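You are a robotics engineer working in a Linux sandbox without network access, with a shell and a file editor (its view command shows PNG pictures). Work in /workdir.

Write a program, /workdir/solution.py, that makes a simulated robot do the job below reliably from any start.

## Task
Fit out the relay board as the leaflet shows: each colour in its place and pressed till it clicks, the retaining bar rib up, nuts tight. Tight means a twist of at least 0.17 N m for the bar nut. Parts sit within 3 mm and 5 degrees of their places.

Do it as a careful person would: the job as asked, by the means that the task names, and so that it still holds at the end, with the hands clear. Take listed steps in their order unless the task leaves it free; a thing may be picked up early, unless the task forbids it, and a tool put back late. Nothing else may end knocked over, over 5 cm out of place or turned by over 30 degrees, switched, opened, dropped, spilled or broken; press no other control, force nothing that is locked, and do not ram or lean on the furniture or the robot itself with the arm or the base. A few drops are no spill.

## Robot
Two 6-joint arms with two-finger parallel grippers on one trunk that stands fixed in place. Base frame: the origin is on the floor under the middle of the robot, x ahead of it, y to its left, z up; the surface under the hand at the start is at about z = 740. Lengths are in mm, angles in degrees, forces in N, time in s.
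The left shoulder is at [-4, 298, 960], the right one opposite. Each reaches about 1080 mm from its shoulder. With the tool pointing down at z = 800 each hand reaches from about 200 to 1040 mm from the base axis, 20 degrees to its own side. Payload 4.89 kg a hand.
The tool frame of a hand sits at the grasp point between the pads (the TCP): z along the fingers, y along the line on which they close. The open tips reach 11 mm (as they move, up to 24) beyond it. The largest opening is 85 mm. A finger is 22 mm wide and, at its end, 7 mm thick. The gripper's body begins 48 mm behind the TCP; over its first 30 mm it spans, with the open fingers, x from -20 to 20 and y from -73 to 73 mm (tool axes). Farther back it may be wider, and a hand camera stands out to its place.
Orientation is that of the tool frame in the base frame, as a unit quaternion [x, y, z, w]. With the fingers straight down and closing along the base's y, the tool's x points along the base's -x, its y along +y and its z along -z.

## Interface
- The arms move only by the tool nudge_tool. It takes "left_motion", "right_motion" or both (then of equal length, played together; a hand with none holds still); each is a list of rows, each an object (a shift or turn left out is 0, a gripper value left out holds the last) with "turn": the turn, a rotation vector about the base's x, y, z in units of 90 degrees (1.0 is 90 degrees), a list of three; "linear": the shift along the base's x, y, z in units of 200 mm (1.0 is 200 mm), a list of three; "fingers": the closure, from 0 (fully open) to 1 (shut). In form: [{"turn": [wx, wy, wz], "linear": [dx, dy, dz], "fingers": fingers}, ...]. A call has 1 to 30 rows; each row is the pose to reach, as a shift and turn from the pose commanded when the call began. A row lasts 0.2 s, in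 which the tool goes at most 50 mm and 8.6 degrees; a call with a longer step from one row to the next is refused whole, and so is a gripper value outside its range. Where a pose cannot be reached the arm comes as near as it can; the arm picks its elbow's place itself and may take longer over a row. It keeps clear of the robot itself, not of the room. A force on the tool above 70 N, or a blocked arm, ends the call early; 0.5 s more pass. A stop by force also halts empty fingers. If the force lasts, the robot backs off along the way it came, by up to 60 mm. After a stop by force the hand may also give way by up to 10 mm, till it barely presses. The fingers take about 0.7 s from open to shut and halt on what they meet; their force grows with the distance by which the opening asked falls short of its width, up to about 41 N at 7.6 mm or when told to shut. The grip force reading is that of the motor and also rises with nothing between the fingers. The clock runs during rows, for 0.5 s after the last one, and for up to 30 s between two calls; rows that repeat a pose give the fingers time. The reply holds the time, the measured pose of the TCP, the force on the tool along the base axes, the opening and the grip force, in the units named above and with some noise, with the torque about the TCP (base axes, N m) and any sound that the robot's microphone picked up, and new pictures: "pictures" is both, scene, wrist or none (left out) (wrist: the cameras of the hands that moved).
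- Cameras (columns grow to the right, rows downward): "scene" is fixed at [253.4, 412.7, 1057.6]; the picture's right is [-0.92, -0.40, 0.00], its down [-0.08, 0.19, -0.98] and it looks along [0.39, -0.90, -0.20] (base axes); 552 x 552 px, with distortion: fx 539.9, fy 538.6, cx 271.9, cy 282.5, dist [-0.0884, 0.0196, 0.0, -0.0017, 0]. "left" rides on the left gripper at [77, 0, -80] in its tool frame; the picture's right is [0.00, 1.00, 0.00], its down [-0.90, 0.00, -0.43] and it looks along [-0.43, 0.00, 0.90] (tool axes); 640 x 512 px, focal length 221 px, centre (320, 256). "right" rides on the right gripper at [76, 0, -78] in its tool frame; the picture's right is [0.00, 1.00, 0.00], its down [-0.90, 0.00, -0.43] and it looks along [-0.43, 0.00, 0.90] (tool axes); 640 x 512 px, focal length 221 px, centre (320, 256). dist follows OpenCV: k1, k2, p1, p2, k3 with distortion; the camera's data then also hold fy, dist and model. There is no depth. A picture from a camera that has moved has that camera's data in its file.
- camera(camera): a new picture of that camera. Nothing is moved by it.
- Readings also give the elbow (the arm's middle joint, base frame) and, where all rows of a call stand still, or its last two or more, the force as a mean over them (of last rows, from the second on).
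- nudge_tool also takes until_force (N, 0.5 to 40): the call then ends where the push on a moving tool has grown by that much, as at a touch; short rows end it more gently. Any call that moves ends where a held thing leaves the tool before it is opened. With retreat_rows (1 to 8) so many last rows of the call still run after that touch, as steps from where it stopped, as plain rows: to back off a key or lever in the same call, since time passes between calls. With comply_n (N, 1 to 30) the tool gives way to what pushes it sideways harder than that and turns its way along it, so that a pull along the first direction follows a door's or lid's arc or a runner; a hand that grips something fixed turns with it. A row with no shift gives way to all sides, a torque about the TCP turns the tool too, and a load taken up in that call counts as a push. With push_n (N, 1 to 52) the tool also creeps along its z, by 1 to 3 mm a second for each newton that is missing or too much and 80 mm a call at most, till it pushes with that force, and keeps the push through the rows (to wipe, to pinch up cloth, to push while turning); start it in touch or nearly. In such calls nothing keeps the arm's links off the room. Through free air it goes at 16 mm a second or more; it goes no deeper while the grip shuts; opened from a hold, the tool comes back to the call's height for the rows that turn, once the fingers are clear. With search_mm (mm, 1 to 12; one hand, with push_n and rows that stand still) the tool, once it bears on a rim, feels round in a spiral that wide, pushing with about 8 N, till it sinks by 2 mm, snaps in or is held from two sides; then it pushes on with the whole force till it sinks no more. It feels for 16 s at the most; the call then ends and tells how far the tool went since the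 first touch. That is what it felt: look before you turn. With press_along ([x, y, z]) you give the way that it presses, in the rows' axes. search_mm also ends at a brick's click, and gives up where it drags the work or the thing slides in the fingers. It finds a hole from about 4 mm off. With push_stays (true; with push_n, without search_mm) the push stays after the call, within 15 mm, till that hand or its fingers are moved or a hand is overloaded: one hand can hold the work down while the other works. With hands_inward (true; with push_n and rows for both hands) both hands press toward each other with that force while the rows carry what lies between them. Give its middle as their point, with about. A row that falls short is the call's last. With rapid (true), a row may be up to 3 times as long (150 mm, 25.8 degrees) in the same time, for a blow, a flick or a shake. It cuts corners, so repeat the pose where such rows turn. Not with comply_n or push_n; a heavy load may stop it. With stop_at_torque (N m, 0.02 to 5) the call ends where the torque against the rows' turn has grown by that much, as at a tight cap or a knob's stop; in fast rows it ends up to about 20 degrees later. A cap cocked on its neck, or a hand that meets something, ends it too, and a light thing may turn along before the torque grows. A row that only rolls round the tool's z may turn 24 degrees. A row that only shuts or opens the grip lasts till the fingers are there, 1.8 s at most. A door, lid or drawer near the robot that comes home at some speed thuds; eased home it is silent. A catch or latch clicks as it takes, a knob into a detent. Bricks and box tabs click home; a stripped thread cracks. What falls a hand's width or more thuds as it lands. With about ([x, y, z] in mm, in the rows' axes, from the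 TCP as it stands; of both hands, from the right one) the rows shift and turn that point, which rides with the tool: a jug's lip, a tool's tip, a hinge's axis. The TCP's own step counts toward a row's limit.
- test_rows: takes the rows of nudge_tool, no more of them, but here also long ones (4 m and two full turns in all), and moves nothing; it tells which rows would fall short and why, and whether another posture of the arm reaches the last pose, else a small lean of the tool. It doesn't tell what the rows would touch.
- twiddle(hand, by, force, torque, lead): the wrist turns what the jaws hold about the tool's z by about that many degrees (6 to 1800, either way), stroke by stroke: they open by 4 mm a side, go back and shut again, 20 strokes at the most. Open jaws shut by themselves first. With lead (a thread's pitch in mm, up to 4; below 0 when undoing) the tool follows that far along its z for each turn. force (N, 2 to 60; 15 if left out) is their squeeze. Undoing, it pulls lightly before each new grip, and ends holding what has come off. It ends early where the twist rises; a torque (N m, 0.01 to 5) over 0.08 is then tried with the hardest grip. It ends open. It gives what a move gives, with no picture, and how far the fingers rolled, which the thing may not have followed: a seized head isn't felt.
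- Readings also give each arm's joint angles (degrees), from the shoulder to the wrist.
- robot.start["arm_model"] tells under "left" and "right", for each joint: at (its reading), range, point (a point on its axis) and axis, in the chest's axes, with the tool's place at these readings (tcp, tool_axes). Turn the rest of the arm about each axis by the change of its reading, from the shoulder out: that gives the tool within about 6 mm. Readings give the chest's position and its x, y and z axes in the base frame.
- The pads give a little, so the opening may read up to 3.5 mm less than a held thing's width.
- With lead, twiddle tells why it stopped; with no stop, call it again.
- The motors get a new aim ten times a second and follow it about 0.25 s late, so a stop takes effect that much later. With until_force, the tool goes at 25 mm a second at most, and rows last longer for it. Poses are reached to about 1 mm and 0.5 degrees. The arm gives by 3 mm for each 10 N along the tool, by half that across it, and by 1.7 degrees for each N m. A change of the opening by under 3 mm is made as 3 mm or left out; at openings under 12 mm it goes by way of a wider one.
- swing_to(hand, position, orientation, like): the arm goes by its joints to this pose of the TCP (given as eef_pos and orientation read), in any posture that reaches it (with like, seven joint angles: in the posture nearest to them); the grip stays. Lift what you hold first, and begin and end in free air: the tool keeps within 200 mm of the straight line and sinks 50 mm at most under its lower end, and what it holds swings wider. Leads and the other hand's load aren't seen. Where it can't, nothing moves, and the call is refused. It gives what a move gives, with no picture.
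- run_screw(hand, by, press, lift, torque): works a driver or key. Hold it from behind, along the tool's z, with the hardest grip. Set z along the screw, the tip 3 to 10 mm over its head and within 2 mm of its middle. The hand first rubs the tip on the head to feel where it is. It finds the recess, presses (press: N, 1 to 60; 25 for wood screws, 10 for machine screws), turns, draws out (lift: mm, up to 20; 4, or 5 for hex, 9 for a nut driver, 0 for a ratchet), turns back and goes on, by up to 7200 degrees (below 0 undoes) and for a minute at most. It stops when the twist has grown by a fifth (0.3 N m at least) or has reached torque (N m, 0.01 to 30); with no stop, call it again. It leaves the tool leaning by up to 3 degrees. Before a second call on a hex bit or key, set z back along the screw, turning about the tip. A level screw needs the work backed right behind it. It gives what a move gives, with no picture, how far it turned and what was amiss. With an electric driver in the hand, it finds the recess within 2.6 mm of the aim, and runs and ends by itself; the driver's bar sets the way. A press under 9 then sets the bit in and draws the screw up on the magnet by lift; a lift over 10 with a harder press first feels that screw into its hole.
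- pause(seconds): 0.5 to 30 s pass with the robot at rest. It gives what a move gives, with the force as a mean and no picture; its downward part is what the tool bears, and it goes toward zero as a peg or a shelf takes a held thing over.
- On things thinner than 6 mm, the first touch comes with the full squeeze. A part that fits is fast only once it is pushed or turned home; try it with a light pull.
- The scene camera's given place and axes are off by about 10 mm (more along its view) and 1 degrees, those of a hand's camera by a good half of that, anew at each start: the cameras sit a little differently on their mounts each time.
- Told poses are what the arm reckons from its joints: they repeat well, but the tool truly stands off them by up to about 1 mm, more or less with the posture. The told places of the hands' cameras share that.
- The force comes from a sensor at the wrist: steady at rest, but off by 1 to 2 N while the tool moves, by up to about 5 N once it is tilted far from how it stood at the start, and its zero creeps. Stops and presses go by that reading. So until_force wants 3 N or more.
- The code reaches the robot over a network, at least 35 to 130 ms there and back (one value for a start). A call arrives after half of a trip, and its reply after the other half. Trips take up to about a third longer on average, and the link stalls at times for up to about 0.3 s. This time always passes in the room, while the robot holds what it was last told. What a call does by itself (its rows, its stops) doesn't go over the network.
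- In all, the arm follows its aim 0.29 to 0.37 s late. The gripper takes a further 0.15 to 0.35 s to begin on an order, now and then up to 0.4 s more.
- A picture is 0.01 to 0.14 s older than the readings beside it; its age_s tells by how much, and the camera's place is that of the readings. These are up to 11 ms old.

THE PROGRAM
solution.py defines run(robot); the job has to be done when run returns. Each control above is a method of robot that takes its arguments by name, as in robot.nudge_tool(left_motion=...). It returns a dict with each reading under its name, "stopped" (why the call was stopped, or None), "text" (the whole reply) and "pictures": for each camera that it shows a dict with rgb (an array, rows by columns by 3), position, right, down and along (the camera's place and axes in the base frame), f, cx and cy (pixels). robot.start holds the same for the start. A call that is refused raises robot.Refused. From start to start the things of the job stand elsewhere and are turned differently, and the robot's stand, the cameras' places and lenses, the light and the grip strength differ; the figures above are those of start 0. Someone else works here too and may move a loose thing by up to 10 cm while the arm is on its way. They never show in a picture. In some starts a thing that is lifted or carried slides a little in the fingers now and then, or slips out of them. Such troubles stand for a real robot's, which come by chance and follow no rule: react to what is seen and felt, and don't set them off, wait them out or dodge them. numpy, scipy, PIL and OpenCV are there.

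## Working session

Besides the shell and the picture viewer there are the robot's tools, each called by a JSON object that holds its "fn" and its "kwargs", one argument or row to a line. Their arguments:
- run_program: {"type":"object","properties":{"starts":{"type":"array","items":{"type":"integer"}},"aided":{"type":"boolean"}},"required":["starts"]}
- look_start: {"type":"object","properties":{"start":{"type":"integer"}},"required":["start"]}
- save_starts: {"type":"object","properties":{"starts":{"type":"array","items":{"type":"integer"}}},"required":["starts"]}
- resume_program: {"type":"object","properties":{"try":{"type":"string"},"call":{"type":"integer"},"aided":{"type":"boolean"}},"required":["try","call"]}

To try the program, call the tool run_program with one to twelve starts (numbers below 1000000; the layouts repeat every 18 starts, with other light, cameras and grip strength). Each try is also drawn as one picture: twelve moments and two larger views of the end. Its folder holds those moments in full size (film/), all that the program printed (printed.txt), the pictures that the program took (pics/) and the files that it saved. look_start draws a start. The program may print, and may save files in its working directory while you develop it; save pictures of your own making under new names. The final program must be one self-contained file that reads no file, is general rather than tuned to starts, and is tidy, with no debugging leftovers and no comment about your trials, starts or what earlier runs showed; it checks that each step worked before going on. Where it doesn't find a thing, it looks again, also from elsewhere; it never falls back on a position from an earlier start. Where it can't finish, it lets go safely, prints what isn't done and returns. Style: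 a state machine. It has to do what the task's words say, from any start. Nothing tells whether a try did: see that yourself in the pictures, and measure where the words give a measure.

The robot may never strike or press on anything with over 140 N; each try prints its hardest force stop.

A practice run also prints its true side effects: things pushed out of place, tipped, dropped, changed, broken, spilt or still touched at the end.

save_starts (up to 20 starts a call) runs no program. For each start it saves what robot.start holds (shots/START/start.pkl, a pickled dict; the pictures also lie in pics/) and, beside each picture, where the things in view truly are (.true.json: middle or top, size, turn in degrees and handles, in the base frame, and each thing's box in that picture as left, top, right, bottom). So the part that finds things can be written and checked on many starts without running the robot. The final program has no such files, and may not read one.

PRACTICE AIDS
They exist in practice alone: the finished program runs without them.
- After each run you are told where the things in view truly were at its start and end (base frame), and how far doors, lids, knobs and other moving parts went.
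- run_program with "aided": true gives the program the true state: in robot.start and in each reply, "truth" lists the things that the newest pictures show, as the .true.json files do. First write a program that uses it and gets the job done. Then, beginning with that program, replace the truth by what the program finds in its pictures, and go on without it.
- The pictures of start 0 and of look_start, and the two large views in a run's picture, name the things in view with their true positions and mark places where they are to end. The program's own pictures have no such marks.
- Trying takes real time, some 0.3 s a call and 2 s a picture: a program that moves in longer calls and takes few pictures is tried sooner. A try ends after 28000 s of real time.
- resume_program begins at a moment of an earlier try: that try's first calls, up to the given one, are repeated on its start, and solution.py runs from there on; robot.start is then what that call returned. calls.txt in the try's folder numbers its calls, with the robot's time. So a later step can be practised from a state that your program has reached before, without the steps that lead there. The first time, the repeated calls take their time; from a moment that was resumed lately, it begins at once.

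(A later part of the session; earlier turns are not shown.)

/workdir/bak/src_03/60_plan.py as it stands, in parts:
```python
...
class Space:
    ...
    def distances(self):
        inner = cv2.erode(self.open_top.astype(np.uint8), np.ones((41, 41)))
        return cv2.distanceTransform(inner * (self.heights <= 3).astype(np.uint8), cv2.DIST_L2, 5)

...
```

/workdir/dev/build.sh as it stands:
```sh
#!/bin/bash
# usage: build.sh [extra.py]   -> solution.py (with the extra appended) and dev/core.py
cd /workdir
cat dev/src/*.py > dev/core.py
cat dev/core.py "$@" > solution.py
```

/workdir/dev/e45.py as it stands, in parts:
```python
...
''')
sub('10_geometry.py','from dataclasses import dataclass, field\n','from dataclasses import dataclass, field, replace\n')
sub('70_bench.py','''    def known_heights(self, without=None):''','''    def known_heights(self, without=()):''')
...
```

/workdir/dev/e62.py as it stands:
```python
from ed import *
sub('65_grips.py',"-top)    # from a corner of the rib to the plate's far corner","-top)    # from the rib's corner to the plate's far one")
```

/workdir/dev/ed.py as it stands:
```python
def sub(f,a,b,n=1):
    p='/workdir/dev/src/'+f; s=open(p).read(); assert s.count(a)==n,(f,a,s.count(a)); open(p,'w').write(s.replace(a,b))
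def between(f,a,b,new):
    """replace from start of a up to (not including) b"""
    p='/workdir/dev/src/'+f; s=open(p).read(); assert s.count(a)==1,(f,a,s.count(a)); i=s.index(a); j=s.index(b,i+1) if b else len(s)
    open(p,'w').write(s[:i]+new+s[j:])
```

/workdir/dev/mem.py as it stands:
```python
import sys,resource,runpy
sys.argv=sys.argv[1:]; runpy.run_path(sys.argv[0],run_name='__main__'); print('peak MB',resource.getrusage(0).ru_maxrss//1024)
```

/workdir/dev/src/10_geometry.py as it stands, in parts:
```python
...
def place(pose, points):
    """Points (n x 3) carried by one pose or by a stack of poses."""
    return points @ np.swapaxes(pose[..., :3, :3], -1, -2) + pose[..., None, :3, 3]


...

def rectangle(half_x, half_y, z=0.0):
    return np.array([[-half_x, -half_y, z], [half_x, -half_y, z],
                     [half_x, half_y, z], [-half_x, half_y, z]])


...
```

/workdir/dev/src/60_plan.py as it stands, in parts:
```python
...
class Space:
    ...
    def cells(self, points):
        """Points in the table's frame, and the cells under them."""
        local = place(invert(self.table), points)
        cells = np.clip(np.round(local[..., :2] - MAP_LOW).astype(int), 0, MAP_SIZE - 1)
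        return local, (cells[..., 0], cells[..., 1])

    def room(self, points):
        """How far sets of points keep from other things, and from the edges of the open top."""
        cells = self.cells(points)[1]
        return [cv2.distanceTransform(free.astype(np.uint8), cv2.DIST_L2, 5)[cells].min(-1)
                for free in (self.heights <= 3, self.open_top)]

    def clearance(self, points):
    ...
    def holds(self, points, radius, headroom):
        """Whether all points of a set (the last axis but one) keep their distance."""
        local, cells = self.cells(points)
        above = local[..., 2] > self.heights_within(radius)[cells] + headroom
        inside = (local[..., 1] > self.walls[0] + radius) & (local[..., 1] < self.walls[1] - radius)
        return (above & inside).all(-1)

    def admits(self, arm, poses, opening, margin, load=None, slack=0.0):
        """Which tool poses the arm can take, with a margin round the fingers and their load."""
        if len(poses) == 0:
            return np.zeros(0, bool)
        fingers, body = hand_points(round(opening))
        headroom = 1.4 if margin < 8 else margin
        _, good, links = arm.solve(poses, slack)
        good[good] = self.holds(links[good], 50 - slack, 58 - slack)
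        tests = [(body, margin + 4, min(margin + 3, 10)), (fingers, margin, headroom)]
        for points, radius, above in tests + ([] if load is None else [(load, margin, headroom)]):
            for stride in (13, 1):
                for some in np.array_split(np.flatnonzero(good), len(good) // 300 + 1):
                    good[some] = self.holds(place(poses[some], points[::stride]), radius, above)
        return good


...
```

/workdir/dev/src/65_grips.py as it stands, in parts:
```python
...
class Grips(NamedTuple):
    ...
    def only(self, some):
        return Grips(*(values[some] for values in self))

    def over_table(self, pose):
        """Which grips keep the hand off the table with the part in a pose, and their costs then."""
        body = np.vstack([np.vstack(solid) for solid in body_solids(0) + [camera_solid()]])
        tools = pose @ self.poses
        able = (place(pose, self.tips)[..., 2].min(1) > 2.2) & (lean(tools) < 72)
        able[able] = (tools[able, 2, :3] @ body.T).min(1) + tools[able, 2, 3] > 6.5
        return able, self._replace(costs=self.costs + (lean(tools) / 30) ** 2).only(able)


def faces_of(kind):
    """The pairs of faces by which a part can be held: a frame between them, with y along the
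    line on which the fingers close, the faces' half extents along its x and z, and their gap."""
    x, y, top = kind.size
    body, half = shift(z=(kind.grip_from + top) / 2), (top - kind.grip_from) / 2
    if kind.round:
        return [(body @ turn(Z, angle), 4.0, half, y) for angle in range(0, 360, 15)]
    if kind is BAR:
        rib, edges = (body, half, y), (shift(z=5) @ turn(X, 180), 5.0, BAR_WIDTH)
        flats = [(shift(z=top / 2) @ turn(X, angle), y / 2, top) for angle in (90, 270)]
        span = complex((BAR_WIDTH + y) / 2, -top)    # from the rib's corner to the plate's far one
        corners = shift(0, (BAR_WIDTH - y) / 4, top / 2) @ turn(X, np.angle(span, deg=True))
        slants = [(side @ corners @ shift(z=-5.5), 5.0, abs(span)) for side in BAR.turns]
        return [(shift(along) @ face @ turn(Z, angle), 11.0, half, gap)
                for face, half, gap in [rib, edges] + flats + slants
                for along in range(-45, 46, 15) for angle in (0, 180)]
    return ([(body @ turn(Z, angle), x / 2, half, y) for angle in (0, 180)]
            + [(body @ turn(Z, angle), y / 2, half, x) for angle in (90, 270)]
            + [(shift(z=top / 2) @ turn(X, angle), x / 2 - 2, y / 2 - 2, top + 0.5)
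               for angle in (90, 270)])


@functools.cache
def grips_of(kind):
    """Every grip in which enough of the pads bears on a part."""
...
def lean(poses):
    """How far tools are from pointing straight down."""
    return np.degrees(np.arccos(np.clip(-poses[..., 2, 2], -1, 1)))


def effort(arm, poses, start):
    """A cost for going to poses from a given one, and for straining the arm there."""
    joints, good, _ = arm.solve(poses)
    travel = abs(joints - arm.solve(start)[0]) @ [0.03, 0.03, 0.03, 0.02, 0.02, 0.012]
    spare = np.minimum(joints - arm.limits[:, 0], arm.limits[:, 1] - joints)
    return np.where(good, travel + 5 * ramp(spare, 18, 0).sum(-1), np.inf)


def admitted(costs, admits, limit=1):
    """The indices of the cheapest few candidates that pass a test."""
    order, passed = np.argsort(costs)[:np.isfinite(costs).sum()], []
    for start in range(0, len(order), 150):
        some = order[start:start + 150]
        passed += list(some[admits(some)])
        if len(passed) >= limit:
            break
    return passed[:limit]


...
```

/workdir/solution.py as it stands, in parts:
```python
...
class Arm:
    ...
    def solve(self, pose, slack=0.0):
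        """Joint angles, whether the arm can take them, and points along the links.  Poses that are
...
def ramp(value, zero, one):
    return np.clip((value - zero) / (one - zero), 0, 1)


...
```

{"fn": "run_program", "kwargs": {
  "starts": [360,361,362,363,364,365,366,367,368]
}}

```text
start 360: the program ran to its end; ended at 1720 s after 465 calls; force stops 0; side effects: none; picture: runs/043_start360/film.png
truly, at the start (base frame, mm): retaining bar middle [535.0, -360.0, 761.0], turned -90.0 degrees; pillar middle [489.0, -441.0, 762.0], turned -31.0 degrees; pillar middle [787.0, -342.0, 762.0], turned -14.0 degrees; orange relay middle [567.0, -181.0, 750.0], turned 43.0 degrees; blue relay middle [612.0, -105.0, 750.0], turned -140.0 degrees; blue relay middle [829.0, -233.0, 750.0], turned 47.0 degrees; orange relay middle [485.0, -123.0, 750.0], turned -95.0 degrees; red fuse plug middle [481.0, -373.0, 746.0], turned -13.0 degrees; yellow fuse plug middle [819.0, -398.0, 746.0], turned -30.0 degrees; brown fuse plug middle [739.0, -171.0, 746.0], turned -100.0 degrees; green terminal block middle [609.0, -706.0, 748.0], turned -91.0 degrees; green terminal block middle [634.0, -552.0, 748.0], turned -139.0 degrees; grey terminal block middle [714.0, -520.0, 748.0], turned 95.0 degrees; green terminal block middle [665.0, -603.0, 748.0], turned 54.0 degrees; bar nut middle [787.0, -538.0, 748.0], turned -151.0 degrees; bar nut middle [828.0, -488.0, 748.0], turned -149.0 degrees
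truly, at the end (base frame, mm): retaining bar middle [722.0, -361.0, 806.0], turned -90.0 degrees; pillar middle [722.0, -468.0, 776.0], turned -1.0 degrees; pillar middle [722.0, -252.0, 776.0], turned 67.0 degrees; orange relay middle [722.0, -288.0, 774.0], turned -90.0 degrees; blue relay middle [722.0, -336.0, 774.0], turned -90.0 degrees; blue relay middle [722.0, -384.0, 774.0], turned -90.0 degrees; orange relay middle [722.0, -432.0, 774.0], turned 90.0 degrees; red fuse plug middle [675.0, -305.0, 767.0], turned -90.0 degrees; yellow fuse plug middle [675.0, -360.0, 767.0], turned -91.0 degrees; brown fuse plug middle [675.0, -415.0, 767.0], turned -90.0 degrees; green terminal block middle [632.0, -438.0, 766.0], turned -90.0 degrees; green terminal block middle [632.0, -282.0, 766.0], turned -90.0 degrees; grey terminal block middle [632.0, -386.0, 766.0], turned -90.0 degrees; green terminal block middle [632.0, -334.0, 766.0], turned -90.0 degrees; bar nut middle [722.0, -468.0, 812.0], turned -162.0 degrees; bar nut middle [722.0, -252.0, 812.0], turned 110.0 degrees
done: orange relay in K1
set_down: the spot on the table is not free
study: the blue relay is not where it seemed to be
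done: blue relay in K2
done: blue relay in K3
done: orange relay in K4
done: red fuse in F1
done: yellow fuse in F2
done: brown fuse in F3
done: green terminal in X1
done: green terminal in X2
done: grey terminal in X3
done: green terminal in X4
done: white pillar on the left stud
done: white pillar on the right stud
done: metal bar on the pillars
done: black nut on the left stud
done: black nut on the right stud

start 361: the program did not end by itself; ended at 1448 s after 471 calls; force stops 0; side effects: rb nut1 is still touched; picture: runs/043_start361/film.png
truly, at the start (base frame, mm): retaining bar middle [577.0, -500.0, 758.0], turned 132.0 degrees; pillar middle [499.0, -713.0, 762.0], turned -132.0 degrees; pillar middle [462.0, -662.0, 762.0], turned -103.0 degrees; orange relay middle [739.0, -264.0, 750.0], turned -3.0 degrees; blue relay middle [729.0, -325.0, 750.0], turned 108.0 degrees; blue relay middle [618.0, -174.0, 750.0], turned 80.0 degrees; orange relay middle [539.0, -97.0, 750.0], turned -11.0 degrees; red fuse plug middle [754.0, -463.0, 746.0], turned 61.0 degrees; yellow fuse plug middle [441.0, -141.0, 746.0], turned -107.0 degrees; brown fuse plug middle [720.0, -150.0, 746.0], turned -10.0 degrees; green terminal block middle [441.0, -569.0, 748.0], turned 39.0 degrees; green terminal block middle [539.0, -688.0, 748.0], turned -90.0 degrees; grey terminal block middle [665.0, -651.0, 748.0], turned 135.0 degrees; green terminal block middle [428.0, -470.0, 748.0], turned 98.0 degrees; bar nut middle [720.0, -729.0, 748.0], turned 164.0 degrees; bar nut middle [737.0, -655.0, 748.0], turned -83.0 degrees
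truly, at the end (base frame, mm): retaining bar middle [673.0, -360.0, 806.0], turned -90.0 degrees; pillar middle [673.0, -468.0, 776.0], turned -87.0 degrees; pillar middle [672.0, -252.0, 776.0], turned 21.0 degrees; orange relay middle [672.0, -432.0, 774.0], turned -90.0 degrees; blue relay middle [672.0, -336.0, 774.0], turned -90.0 degrees; blue relay middle [672.0, -384.0, 774.0], turned -90.0 degrees; orange relay middle [672.0, -288.0, 774.0], turned -90.0 degrees; red fuse plug middle [625.0, -305.0, 767.0], turned -90.0 degrees; yellow fuse plug middle [625.0, -360.0, 767.0], turned -90.0 degrees; brown fuse plug middle [625.0, -415.0, 767.0], turned -90.0 degrees; green terminal block middle [582.0, -334.0, 766.0], turned -90.0 degrees; green terminal block middle [582.0, -438.0, 766.0], turned -90.0 degrees; grey terminal block middle [582.0, -386.0, 766.0], turned -90.0 degrees; green terminal block middle [582.0, -282.0, 766.0], turned -90.0 degrees; bar nut middle [720.0, -729.0, 748.0], turned 164.0 degrees; bar nut middle [674.0, -252.0, 860.0], turned -157.0 degrees
done: orange relay in K1
done: blue relay in K2
done: blue relay in K3
done: orange relay in K4
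done: red fuse in F1
done: yellow fuse in F2
done: brown fuse in F3
done: green terminal in X1
done: green terminal in X2
done: grey terminal in X3
done: green terminal in X4
done: white pillar on the left stud
done: white pillar on the right stud
done: metal bar on the pillars

start 362: the program ran to its end; ended at 1920 s after 539 calls; force stops 0; side effects: none; picture: runs/043_start362/film.png
truly, at the start (base frame, mm): retaining bar middle [704.0, 195.0, 761.0], turned -45.0 degrees; pillar middle [1029.0, 191.0, 762.0], turned 47.0 degrees; pillar middle [1019.0, 272.0, 762.0], turned -21.0 degrees; orange relay middle [921.0, 355.0, 750.0], turned 135.0 degrees; blue relay middle [848.0, 421.0, 750.0], turned 84.0 degrees; blue relay middle [540.0, 332.0, 750.0], turned -160.0 degrees; orange relay middle [641.0, 168.0, 750.0], turned 84.0 degrees; red fuse plug middle [691.0, 480.0, 746.0], turned 122.0 degrees; yellow fuse plug middle [623.0, 373.0, 746.0], turned -3.0 degrees; brown fuse plug middle [637.0, 615.0, 746.0], turned -177.0 degrees; green terminal block middle [664.0, 416.0, 748.0], turned -2.0 degrees; green terminal block middle [781.0, 51.0, 748.0], turned 86.0 degrees; grey terminal block middle [879.0, 148.0, 748.0], turned 95.0 degrees; green terminal block middle [1054.0, 227.0, 748.0], turned -60.0 degrees; bar nut middle [996.0, 109.0, 748.0], turned 64.0 degrees; bar nut middle [739.0, 94.0, 748.0], turned 51.0 degrees
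truly, at the end (base frame, mm): retaining bar middle [836.0, 326.0, 806.0], turned -45.0 degrees; pillar middle [912.0, 250.0, 776.0], turned 66.0 degrees; pillar middle [760.0, 403.0, 776.0], turned 57.0 degrees; orange relay middle [785.0, 378.0, 774.0], turned -46.0 degrees; blue relay middle [819.0, 344.0, 774.0], turned 135.0 degrees; blue relay middle [853.0, 310.0, 774.0], turned -45.0 degrees; orange relay middle [887.0, 276.0, 774.0], turned 135.0 degrees; red fuse plug middle [764.0, 333.0, 767.0], turned -45.0 degrees; yellow fuse plug middle [803.0, 294.0, 767.0], turned 135.0 degrees; brown fuse plug middle [841.0, 255.0, 767.0], turned -45.0 degrees; green terminal block middle [717.0, 318.0, 766.0], turned -45.0 degrees; green terminal block middle [754.0, 282.0, 766.0], turned -45.0 degrees; grey terminal block middle [791.0, 245.0, 766.0], turned 135.0 degrees; green terminal block middle [827.0, 208.0, 766.0], turned -44.0 degrees; bar nut middle [912.0, 250.0, 812.0], turned -116.0 degrees; bar nut middle [759.0, 403.0, 812.0], turned 97.0 degrees
find_board: the board is not plain to see yet
done: orange relay in K1
done: blue relay in K2
done: blue relay in K3
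done: orange relay in K4
done: red fuse in F1
done: yellow fuse in F2
done: brown fuse in F3
done: green terminal in X1
done: green terminal in X2
carry: a move was stopped: stopped in row 21 (left hand): the held thing left the tool; the commanded pose is now the measured one
done: grey terminal in X3
done: green terminal in X4
done: white pillar on the left stud
done: white pillar on the right stud
done: metal bar on the pillars
done: black nut on the left stud
done: black nut on the right stud

start 363: the program ran to its end; ended at 1658 s after 466 calls; force stops 0; side effects: none; picture: runs/043_start363/film.png
truly, at the start (base frame, mm): retaining bar middle [448.0, -393.0, 747.0], turned 83.0 degrees; pillar middle [534.0, -227.0, 762.0], turned 150.0 degrees; pillar middle [504.0, -575.0, 762.0], turned 132.0 degrees; orange relay middle [569.0, -104.0, 750.0], turned 39.0 degrees; blue relay middle [742.0, -332.0, 750.0], turned -159.0 degrees; blue relay middle [715.0, -144.0, 750.0], turned -106.0 degrees; orange relay middle [614.0, 22.0, 750.0], turned 165.0 degrees; red fuse plug middle [642.0, -42.0, 746.0], turned -125.0 degrees; yellow fuse plug middle [529.0, -395.0, 746.0], turned 172.0 degrees; brown fuse plug middle [776.0, -267.0, 746.0], turned 2.0 degrees; green terminal block middle [635.0, -494.0, 748.0], turned 156.0 degrees; green terminal block middle [634.0, -600.0, 748.0], turned 0.0 degrees; grey terminal block middle [650.0, -553.0, 748.0], turned -13.0 degrees; green terminal block middle [727.0, -434.0, 748.0], turned -141.0 degrees; bar nut middle [705.0, -583.0, 748.0], turned -79.0 degrees; bar nut middle [783.0, -422.0, 748.0], turned 171.0 degrees
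truly, at the end (base frame, mm): retaining bar middle [672.0, -310.0, 806.0], turned 90.0 degrees; pillar middle [673.0, -202.0, 776.0], turned -134.0 degrees; pillar middle [672.0, -419.0, 776.0], turned 177.0 degrees; orange relay middle [672.0, -238.0, 774.0], turned -90.0 degrees; blue relay middle [672.0, -334.0, 774.0], turned 90.0 degrees; blue relay middle [672.0, -286.0, 774.0], turned 90.0 degrees; orange relay middle [672.0, -382.0, 774.0], turned -90.0 degrees; red fuse plug middle [625.0, -255.0, 767.0], turned -90.0 degrees; yellow fuse plug middle [625.0, -310.0, 767.0], turned -90.0 degrees; brown fuse plug middle [625.0, -365.0, 767.0], turned -90.0 degrees; green terminal block middle [582.0, -232.0, 766.0], turned -90.0 degrees; green terminal block middle [582.0, -388.0, 766.0], turned -90.0 degrees; grey terminal block middle [582.0, -336.0, 766.0], turned -90.0 degrees; green terminal block middle [582.0, -284.0, 766.0], turned -90.0 degrees; bar nut middle [672.0, -418.0, 812.0], turned -95.0 degrees; bar nut middle [672.0, -202.0, 812.0], turned 168.0 degrees
done: orange relay in K1
done: blue relay in K2
done: blue relay in K3
done: orange relay in K4
done: red fuse in F1
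done: yellow fuse in F2
done: brown fuse in F3
done: green terminal in X1
done: green terminal in X2
done: grey terminal in X3
done: green terminal in X4
done: white pillar on the left stud
done: white pillar on the right stud
done: metal bar on the pillars
done: black nut on the left stud
done: black nut on the right stud

start 364: the program ran to its end; ended at 1649 s after 455 calls; force stops 0; side effects: none; picture: runs/043_start364/film.png
truly, at the start (base frame, mm): retaining bar middle [485.0, -310.0, 761.0], turned -90.0 degrees; pillar middle [431.0, -321.0, 762.0], turned -95.0 degrees; pillar middle [529.0, -494.0, 762.0], turned -88.0 degrees; orange relay middle [527.0, -394.0, 750.0], turned -168.0 degrees; blue relay middle [761.0, -174.0, 750.0], turned -92.0 degrees; blue relay middle [747.0, -107.0, 750.0], turned 19.0 degrees; orange relay middle [490.0, -83.0, 750.0], turned 43.0 degrees; red fuse plug middle [428.0, -510.0, 746.0], turned 106.0 degrees; yellow fuse plug middle [502.0, 9.0, 746.0], turned -14.0 degrees; brown fuse plug middle [512.0, -144.0, 746.0], turned -131.0 degrees; green terminal block middle [414.0, -281.0, 748.0], turned 18.0 degrees; green terminal block middle [696.0, -563.0, 748.0], turned -120.0 degrees; grey terminal block middle [775.0, -337.0, 748.0], turned 70.0 degrees; green terminal block middle [572.0, -640.0, 748.0], turned -109.0 degrees; bar nut middle [574.0, -536.0, 748.0], turned -94.0 degrees; bar nut middle [620.0, -625.0, 748.0], turned 35.0 degrees
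truly, at the end (base frame, mm): retaining bar middle [672.0, -311.0, 806.0], turned -90.0 degrees; pillar middle [672.0, -202.0, 776.0], turned -5.0 degrees; pillar middle [672.0, -419.0, 776.0], turned -59.0 degrees; orange relay middle [672.0, -382.0, 774.0], turned -90.0 degrees; blue relay middle [672.0, -286.0, 774.0], turned -90.0 degrees; blue relay middle [672.0, -334.0, 774.0], turned -90.0 degrees; orange relay middle [672.0, -238.0, 774.0], turned -90.0 degrees; red fuse plug middle [625.0, -255.0, 767.0], turned -90.0 degrees; yellow fuse plug middle [625.0, -310.0, 767.0], turned -90.0 degrees; brown fuse plug middle [625.0, -365.0, 767.0], turned -89.0 degrees; green terminal block middle [582.0, -232.0, 766.0], turned -90.0 degrees; green terminal block middle [582.0, -284.0, 766.0], turned -90.0 degrees; grey terminal block middle [582.0, -336.0, 766.0], turned -90.0 degrees; green terminal block middle [582.0, -388.0, 766.0], turned -90.0 degrees; bar nut middle [672.0, -202.0, 812.0], turned -7.0 degrees; bar nut middle [672.0, -418.0, 812.0], turned 18.0 degrees
done: orange relay in K1
done: blue relay in K2
done: blue relay in K3
done: orange relay in K4
done: red fuse in F1
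done: yellow fuse in F2
done: brown fuse in F3
done: green terminal in X1
done: green terminal in X2
done: grey terminal in X3
done: green terminal in X4
done: white pillar on the left stud
done: white pillar on the right stud
done: metal bar on the pillars
done: black nut on the left stud
done: black nut on the right stud

start 365: the program ran to its end; ended at 1836 s after 498 calls; force stops 0; side effects: none; picture: runs/043_start365/film.png
truly, at the start (base frame, mm): retaining bar middle [700.0, -294.0, 756.0], turned 100.0 degrees; pillar middle [690.0, -501.0, 762.0], turned -36.0 degrees; pillar middle [882.0, -522.0, 762.0], turned -169.0 degrees; orange relay middle [733.0, -134.0, 750.0], turned 46.0 degrees; blue relay middle [629.0, -203.0, 750.0], turned 118.0 degrees; blue relay middle [1030.0, -29.0, 750.0], turned -104.0 degrees; orange relay middle [785.0, -33.0, 750.0], turned 40.0 degrees; red fuse plug middle [874.0, -97.0, 746.0], turned -107.0 degrees; yellow fuse plug middle [654.0, -78.0, 746.0], turned -90.0 degrees; brown fuse plug middle [830.0, -159.0, 746.0], turned -19.0 degrees; green terminal block middle [750.0, -597.0, 748.0], turned 91.0 degrees; green terminal block middle [778.0, -665.0, 748.0], turned 61.0 degrees; grey terminal block middle [929.0, -574.0, 748.0], turned -21.0 degrees; green terminal block middle [921.0, -380.0, 748.0], turned -3.0 degrees; bar nut middle [673.0, -446.0, 748.0], turned 70.0 degrees; bar nut middle [703.0, -589.0, 748.0], turned -80.0 degrees
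truly, at the end (base frame, mm): retaining bar middle [872.0, -310.0, 806.0], turned 90.0 degrees; pillar middle [872.0, -419.0, 776.0], turned -7.0 degrees; pillar middle [872.0, -203.0, 776.0], turned -65.0 degrees; orange relay middle [872.0, -238.0, 774.0], turned -90.0 degrees; blue relay middle [872.0, -286.0, 774.0], turned -90.0 degrees; blue relay middle [872.0, -334.0, 774.0], turned -90.0 degrees; orange relay middle [872.0, -382.0, 774.0], turned -90.0 degrees; red fuse plug middle [825.0, -255.0, 767.0], turned -90.0 degrees; yellow fuse plug middle [825.0, -310.0, 767.0], turned -90.0 degrees; brown fuse plug middle [825.0, -365.0, 767.0], turned -90.0 degrees; green terminal block middle [782.0, -284.0, 766.0], turned -90.0 degrees; green terminal block middle [782.0, -388.0, 766.0], turned -90.0 degrees; grey terminal block middle [782.0, -336.0, 766.0], turned -90.0 degrees; green terminal block middle [782.0, -232.0, 766.0], turned -90.0 degrees; bar nut middle [872.0, -202.0, 812.0], turned 134.0 degrees; bar nut middle [872.0, -418.0, 812.0], turned -150.0 degrees
find_board: the board is not plain to see yet
done: orange relay in K1
done: blue relay in K2
done: blue relay in K3
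done: orange relay in K4
done: red fuse in F1
done: yellow fuse in F2
done: brown fuse in F3
done: green terminal in X1
done: green terminal in X2
done: grey terminal in X3
done: green terminal in X4
done: white pillar on the left stud
done: white pillar on the right stud
done: metal bar on the pillars
done: black nut on the left stud
done: black nut on the right stud

start 366: the program ran to its end; ended at 1944 s after 522 calls; force stops 0; side effects: none; picture: runs/043_start366/film.png
truly, at the start (base frame, mm): retaining bar middle [513.0, -391.0, 753.0], turned -92.0 degrees; pillar middle [818.0, -235.0, 762.0], turned 48.0 degrees; pillar middle [727.0, -538.0, 762.0], turned 154.0 degrees; orange relay middle [504.0, -155.0, 750.0], turned -81.0 degrees; blue relay middle [786.0, -368.0, 750.0], turned -27.0 degrees; blue relay middle [551.0, -66.0, 750.0], turned 28.0 degrees; orange relay middle [745.0, -143.0, 750.0], turned -164.0 degrees; red fuse plug middle [659.0, -137.0, 746.0], turned 28.0 degrees; yellow fuse plug middle [742.0, -38.0, 746.0], turned 129.0 degrees; brown fuse plug middle [562.0, -136.0, 746.0], turned -54.0 degrees; green terminal block middle [790.0, -431.0, 748.0], turned -45.0 degrees; green terminal block middle [647.0, -612.0, 748.0], turned 170.0 degrees; grey terminal block middle [719.0, -579.0, 748.0], turned -84.0 degrees; green terminal block middle [580.0, -490.0, 748.0], turned 138.0 degrees; bar nut middle [821.0, -186.0, 748.0], turned -164.0 degrees; bar nut middle [583.0, -387.0, 748.0], turned -107.0 degrees
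truly, at the end (base frame, mm): retaining bar middle [722.0, -310.0, 806.0], turned -90.0 degrees; pillar middle [722.0, -202.0, 776.0], turned 122.0 degrees; pillar middle [722.0, -417.0, 776.0], turned -176.0 degrees; orange relay middle [722.0, -382.0, 774.0], turned -90.0 degrees; blue relay middle [722.0, -286.0, 774.0], turned 90.0 degrees; blue relay middle [722.0, -334.0, 774.0], turned -90.0 degrees; orange relay middle [722.0, -238.0, 774.0], turned -90.0 degrees; red fuse plug middle [675.0, -255.0, 767.0], turned 90.0 degrees; yellow fuse plug middle [675.0, -310.0, 767.0], turned -90.0 degrees; brown fuse plug middle [675.0, -365.0, 767.0], turned -90.0 degrees; green terminal block middle [632.0, -232.0, 766.0], turned -90.0 degrees; green terminal block middle [632.0, -388.0, 766.0], turned 90.0 degrees; grey terminal block middle [632.0, -336.0, 766.0], turned -90.0 degrees; green terminal block middle [632.0, -284.0, 766.0], turned 90.0 degrees; bar nut middle [722.0, -202.0, 812.0], turned -119.0 degrees; bar nut middle [722.0, -418.0, 812.0], turned -159.0 degrees
done: orange relay in K1
done: blue relay in K2
done: blue relay in K3
done: orange relay in K4
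carry: a move was stopped: stopped in row 7 (right hand): the held thing left the tool; the commanded pose is now the measured one
done: red fuse in F1
done: yellow fuse in F2
done: brown fuse in F3
done: green terminal in X1
done: green terminal in X2
done: grey terminal in X3
carry: the green terminal has left the fingers
recover: a move was stopped: stopped in row 1 (right hand): the held thing left the tool; the commanded pose is now the measured one
done: green terminal in X4
done: white pillar on the left stud
done: white pillar on the right stud
done: metal bar on the pillars
study: the black nut is not where it seemed to be
done: black nut on the left stud
done: black nut on the right stud

start 367: the program ran to its end; ended at 1758 s after 491 calls; force stops 0; side effects: none; picture: runs/043_start367/film.png
truly, at the start (base frame, mm): retaining bar middle [553.0, -319.0, 755.0], turned 75.0 degrees; pillar middle [656.0, -487.0, 762.0], turned -71.0 degrees; pillar middle [782.0, -491.0, 762.0], turned 82.0 degrees; orange relay middle [843.0, -380.0, 750.0], turned -96.0 degrees; blue relay middle [857.0, -163.0, 750.0], turned -65.0 degrees; blue relay middle [681.0, -20.0, 750.0], turned 164.0 degrees; orange relay middle [616.0, -156.0, 750.0], turned 5.0 degrees; red fuse plug middle [568.0, -95.0, 746.0], turned 43.0 degrees; yellow fuse plug middle [805.0, -62.0, 746.0], turned 47.0 degrees; brown fuse plug middle [840.0, -241.0, 746.0], turned 134.0 degrees; green terminal block middle [724.0, -470.0, 748.0], turned -110.0 degrees; green terminal block middle [919.0, -594.0, 748.0], turned -48.0 degrees; grey terminal block middle [555.0, -478.0, 748.0], turned 172.0 degrees; green terminal block middle [826.0, -439.0, 748.0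], turned 104.0 degrees; bar nut middle [821.0, -575.0, 748.0], turned -88.0 degrees; bar nut middle [756.0, -682.0, 748.0], turned -140.0 degrees
truly, at the end (base frame, mm): retaining bar middle [771.0, -310.0, 806.0], turned 90.0 degrees; pillar middle [772.0, -419.0, 776.0], turned -41.0 degrees; pillar middle [772.0, -202.0, 776.0], turned 172.0 degrees; orange relay middle [772.0, -238.0, 774.0], turned 90.0 degrees; blue relay middle [772.0, -334.0, 774.0], turned -90.0 degrees; blue relay middle [772.0, -286.0, 774.0], turned -90.0 degrees; orange relay middle [772.0, -382.0, 774.0], turned -90.0 degrees; red fuse plug middle [725.0, -255.0, 767.0], turned -90.0 degrees; yellow fuse plug middle [725.0, -310.0, 767.0], turned -90.0 degrees; brown fuse plug middle [725.0, -365.0, 767.0], turned -90.0 degrees; green terminal block middle [682.0, -232.0, 766.0], turned -90.0 degrees; green terminal block middle [682.0, -388.0, 766.0], turned -90.0 degrees; grey terminal block middle [682.0, -336.0, 766.0], turned -90.0 degrees; green terminal block middle [682.0, -284.0, 766.0], turned -89.0 degrees; bar nut middle [772.0, -202.0, 812.0], turned -11.0 degrees; bar nut middle [772.0, -418.0, 812.0], turned -68.0 degrees
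done: orange relay in K1
done: blue relay in K2
done: blue relay in K3
done: orange relay in K4
done: red fuse in F1
done: yellow fuse in F2
done: brown fuse in F3
done: green terminal in X1
done: green terminal in X2
done: grey terminal in X3
done: green terminal in X4
done: white pillar on the left stud
done: white pillar on the right stud
done: metal bar on the pillars
done: black nut on the left stud
done: black nut on the right stud

start 368: the program ran to its end; ended at 1653 s after 450 calls; force stops 0; side effects: none; picture: runs/043_start368/film.png
truly, at the start (base frame, mm): retaining bar middle [532.0, -88.0, 747.0], turned 84.0 degrees; pillar middle [649.0, -556.0, 762.0], turned -30.0 degrees; pillar middle [449.0, -593.0, 762.0], turned 36.0 degrees; orange relay middle [431.0, -198.0, 750.0], turned -174.0 degrees; blue relay middle [460.0, 0.0, 750.0], turned -73.0 degrees; blue relay middle [655.0, -102.0, 750.0], turned -9.0 degrees; orange relay middle [733.0, -326.0, 750.0], turned 38.0 degrees; red fuse plug middle [530.0, -267.0, 746.0], turned -145.0 degrees; yellow fuse plug middle [663.0, -159.0, 746.0], turned 176.0 degrees; brown fuse plug middle [443.0, -454.0, 746.0], turned 156.0 degrees; green terminal block middle [529.0, -521.0, 748.0], turned -152.0 degrees; green terminal block middle [539.0, -378.0, 748.0], turned 177.0 degrees; grey terminal block middle [665.0, -464.0, 748.0], turned 135.0 degrees; green terminal block middle [520.0, -422.0, 748.0], turned 9.0 degrees; bar nut middle [465.0, -249.0, 748.0], turned 78.0 degrees; bar nut middle [769.0, -248.0, 748.0], turned -50.0 degrees
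truly, at the end (base frame, mm): retaining bar middle [672.0, -310.0, 806.0], turned 90.0 degrees; pillar middle [672.0, -202.0, 776.0], turned 73.0 degrees; pillar middle [672.0, -418.0, 776.0], turned 81.0 degrees; orange relay middle [672.0, -238.0, 774.0], turned -90.0 degrees; blue relay middle [672.0, -334.0, 774.0], turned -90.0 degrees; blue relay middle [672.0, -286.0, 774.0], turned -90.0 degrees; orange relay middle [672.0, -382.0, 774.0], turned 90.0 degrees; red fuse plug middle [625.0, -255.0, 767.0], turned -90.0 degrees; yellow fuse plug middle [625.0, -310.0, 767.0], turned -90.0 degrees; brown fuse plug middle [625.0, -365.0, 767.0], turned -91.0 degrees; green terminal block middle [582.0, -388.0, 766.0], turned -90.0 degrees; green terminal block middle [582.0, -284.0, 766.0], turned -90.0 degrees; grey terminal block middle [582.0, -336.0, 766.0], turned -90.0 degrees; green terminal block middle [582.0, -232.0, 766.0], turned -90.0 degrees; bar nut middle [672.0, -418.0, 812.0], turned 28.0 degrees; bar nut middle [672.0, -202.0, 812.0], turned 5.0 degrees
done: orange relay in K1
done: blue relay in K2
done: blue relay in K3
done: orange relay in K4
done: red fuse in F1
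done: yellow fuse in F2
done: brown fuse in F3
done: green terminal in X1
done: green terminal in X2
done: grey terminal in X3
done: green terminal in X4
done: white pillar on the left stud
done: white pillar on the right stud
done: metal bar on the pillars
done: black nut on the left stud
done: black nut on the right stud
```

```bash
cd /workdir; ls -la runs/043_start361 | head -30; cat runs/043_start361/printed.txt | tail -8; tail -12 runs/043_start361/calls.txt | cut -c1-260; ls runs/043_start361/pics | wc -l; ls runs/043_start360/pics | wc -l; free -m; dmesg 2>/dev/null | tail -5
```

```text
total 1132
drwxr-xr-x   4 agent agent    4096 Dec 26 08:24 .
drwxr-xr-x 120 agent agent    4096 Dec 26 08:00 ..
-rw-r--r--   1 agent agent   10855 Jan  1  1970 calls.txt
drwxr-xr-x   2 agent agent    4096 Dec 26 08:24 film
-rw-r--r--   1 agent agent 1008530 Jan  1  1970 film.png
drwxr-xr-x   2 agent agent    4096 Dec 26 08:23 pics
-rw-r--r--   1 agent agent     375 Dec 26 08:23 printed.txt
-rw-r--r--   1 agent agent  112276 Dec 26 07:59 solution.py
done: brown fuse in F3
done: green terminal in X1
done: green terminal in X2
done: grey terminal in X3
done: green terminal in X4
done: white pillar on the left stud
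done: white pillar on the right stud
done: metal bar on the pillars
460 1418.8 s nudge_tool
461 1420.7 s nudge_tool
462 1423.7 s nudge_tool
463 1428.5 s nudge_tool
464 1430.2 s nudge_tool
465 1431.9 s nudge_tool
466 1434.1 s nudge_tool
467 1436.0 s nudge_tool
468 1440.0 s nudge_tool
469 1441.9 s nudge_tool
470 1444.4 s nudge_tool
471 1448.3 s nudge_tool
142
168
               total        used        free      shared  buff/cache   available
Mem:            3984         358        3615          13         251        3626
Swap:              0           0           0
```

View /workdir/runs/043_start361/film.png

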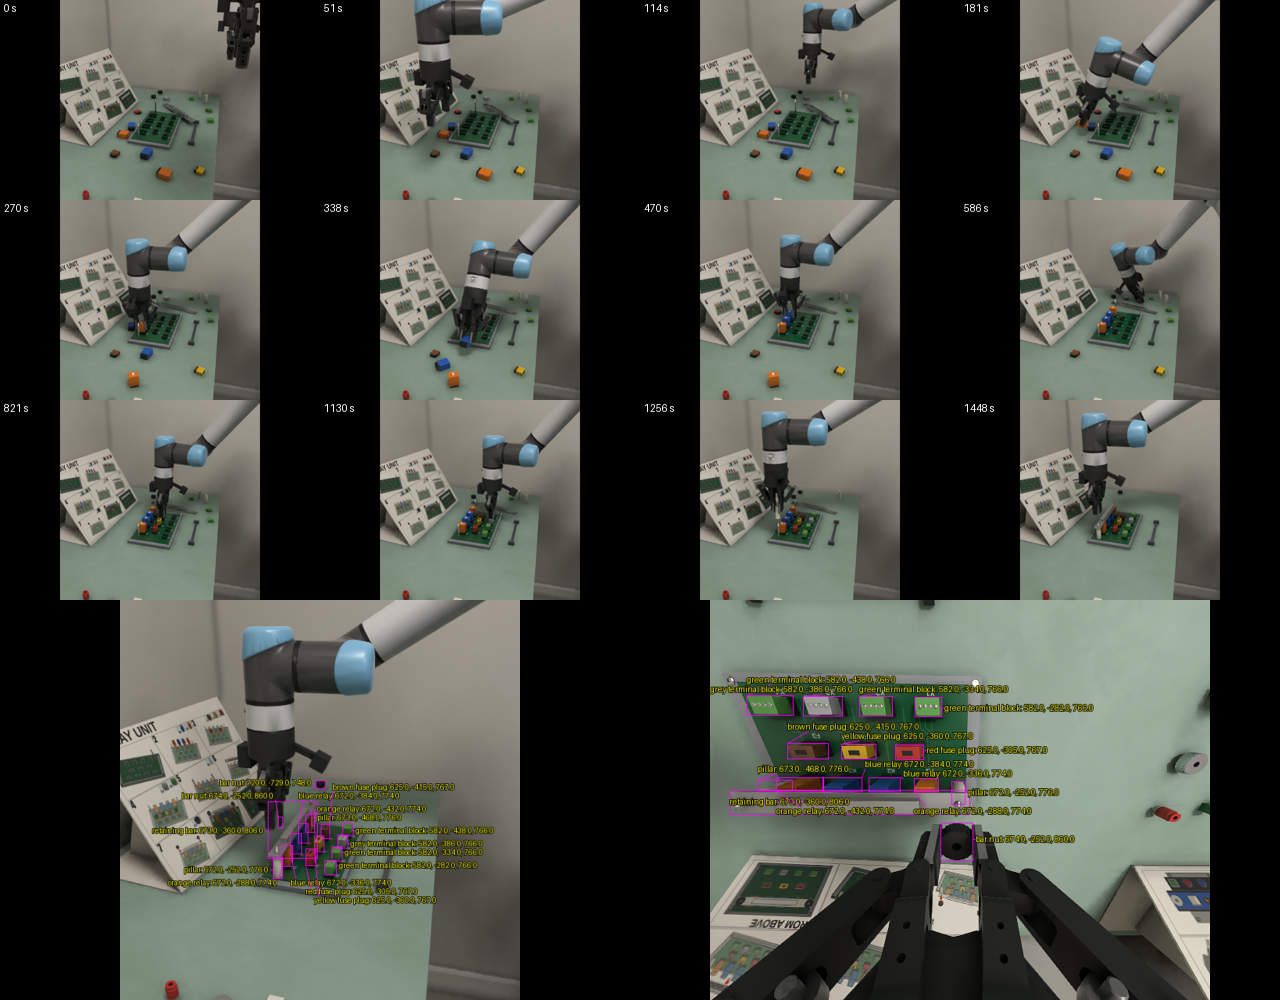

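```bash
cd /workdir/dev && cat > e63.py <<'E'
from ed import *
sub('10_geometry.py','''def rectangle(half_x''','''def in_batches(function, size, *arrays):
    """A function's values for long arrays, worked out so many at a time to spare memory."""
    batches = [np.array_split(array, len(array) // size + 1) for array in arrays]
    return np.concatenate([function(*batch) for batch in zip(*batches)])


def rectangle(half_x''')
between('65_grips.py','''        tools = pose @ self.poses
''','''

def faces_of''','''
        def lean_if_clear(parts, grips, tips):
            tools = parts @ grips
            lowest = (tools[:, 2, :3] @ body.T).min(1) + tools[:, 2, 3]
            return np.where((place(parts, tips)[..., 2].min(1) > 2.2) & (lowest > 6.5), lean(tools), 90)

        leans = in_batches(lean_if_clear, 5000, np.broadcast_to(pose, self.poses.shape), self.poses,
                           self.tips)
        return leans < 72, self._replace(costs=self.costs + (leans / 30) ** 2).only(leans < 72)
''')
sub('65_grips.py','''@functools.cache
def grips_of''','''@functools.lru_cache(1)
def grips_of''')
between('65_grips.py','''    joints, good, _ = arm.solve(poses)
''','''

def admitted''','''    def costs(some):
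        joints, good, _ = arm.solve(some)
        travel = abs(joints - arm.solve(start)[0]) @ [0.03, 0.03, 0.03, 0.02, 0.02, 0.012]
        spare = np.minimum(joints - arm.limits[:, 0], arm.limits[:, 1] - joints)
        return np.where(good, travel + 5 * ramp(spare, 18, 0).sum(-1), np.inf)

    return in_batches(costs, 5000, poses)
''')
sub('60_plan.py','''                for some in np.array_split(np.flatnonzero(good), len(good) // 300 + 1):
                    good[some] = self.holds(place(poses[some], points[::stride]), radius, above)
''','''                good[good] = in_batches(
                    lambda some: self.holds(place(some, points[::stride]), radius, above), 40, poses[good])
''')
sub('60_plan.py','''        cells = self.cells(points)[1]
        return [cv2.distanceTransform(free.astype(np.uint8), cv2.DIST_L2, 5)[cells].min(-1)
                for free in (self.heights <= 3, self.open_top)]
''','''        distances = np.dstack([cv2.distanceTransform(free.astype(np.uint8), cv2.DIST_L2, 5)
                               for free in (self.heights <= 3, self.open_top)])
        return in_batches(lambda some: distances[self.cells(some)[1]].min(-2), 2000, points).T
''')
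E
python3 e63.py && cd .. && dev/build.sh && awk 'length>104' solution.py; dev/py dev/mem.py 1 | cut -c1-400
```

```text
                    lambda some: self.holds(place(some, points[::stride]), radius, above), 40, poses[good])
after import 98
relay 118544 27 MB 163 264
fuse 86304 19 MB 181 294
terminal 85204 19 MB 181 299
pillar 378480 86 MB 310 349
nut 280176 64 MB 205 389
bar 27104 6 MB 118 389
1 bar aside: S(6,0,w14) |r S(20,70,w28) F |r L(0,0,w41) S(40,50,w28) F |r S(25,65,w28) F |r S(30,60,w28) F |f L(0,0,w25) S(25,65,w25) F |f S(25,65,w25) F |f S(25,65,w25) F |t S(25,65,w23) F |t L(0,0,w23) S(25,65,w23) F |t S(25,65,w23) F |t L(0,0,w23) S(25,65,w23) F |p F |p S(10,10,w16) F |b F |n S(5,5,w24) F |n S(20,20,w24) F 93
{('plan', 'bar'): 134, ('plan', 'relay'): 152, ('plan', 'fuse'): 145, ('plan', 'terminal'): 145, ('plan', 'pillar'): 231, ('plan', 'nut'): 202} 429 549
```

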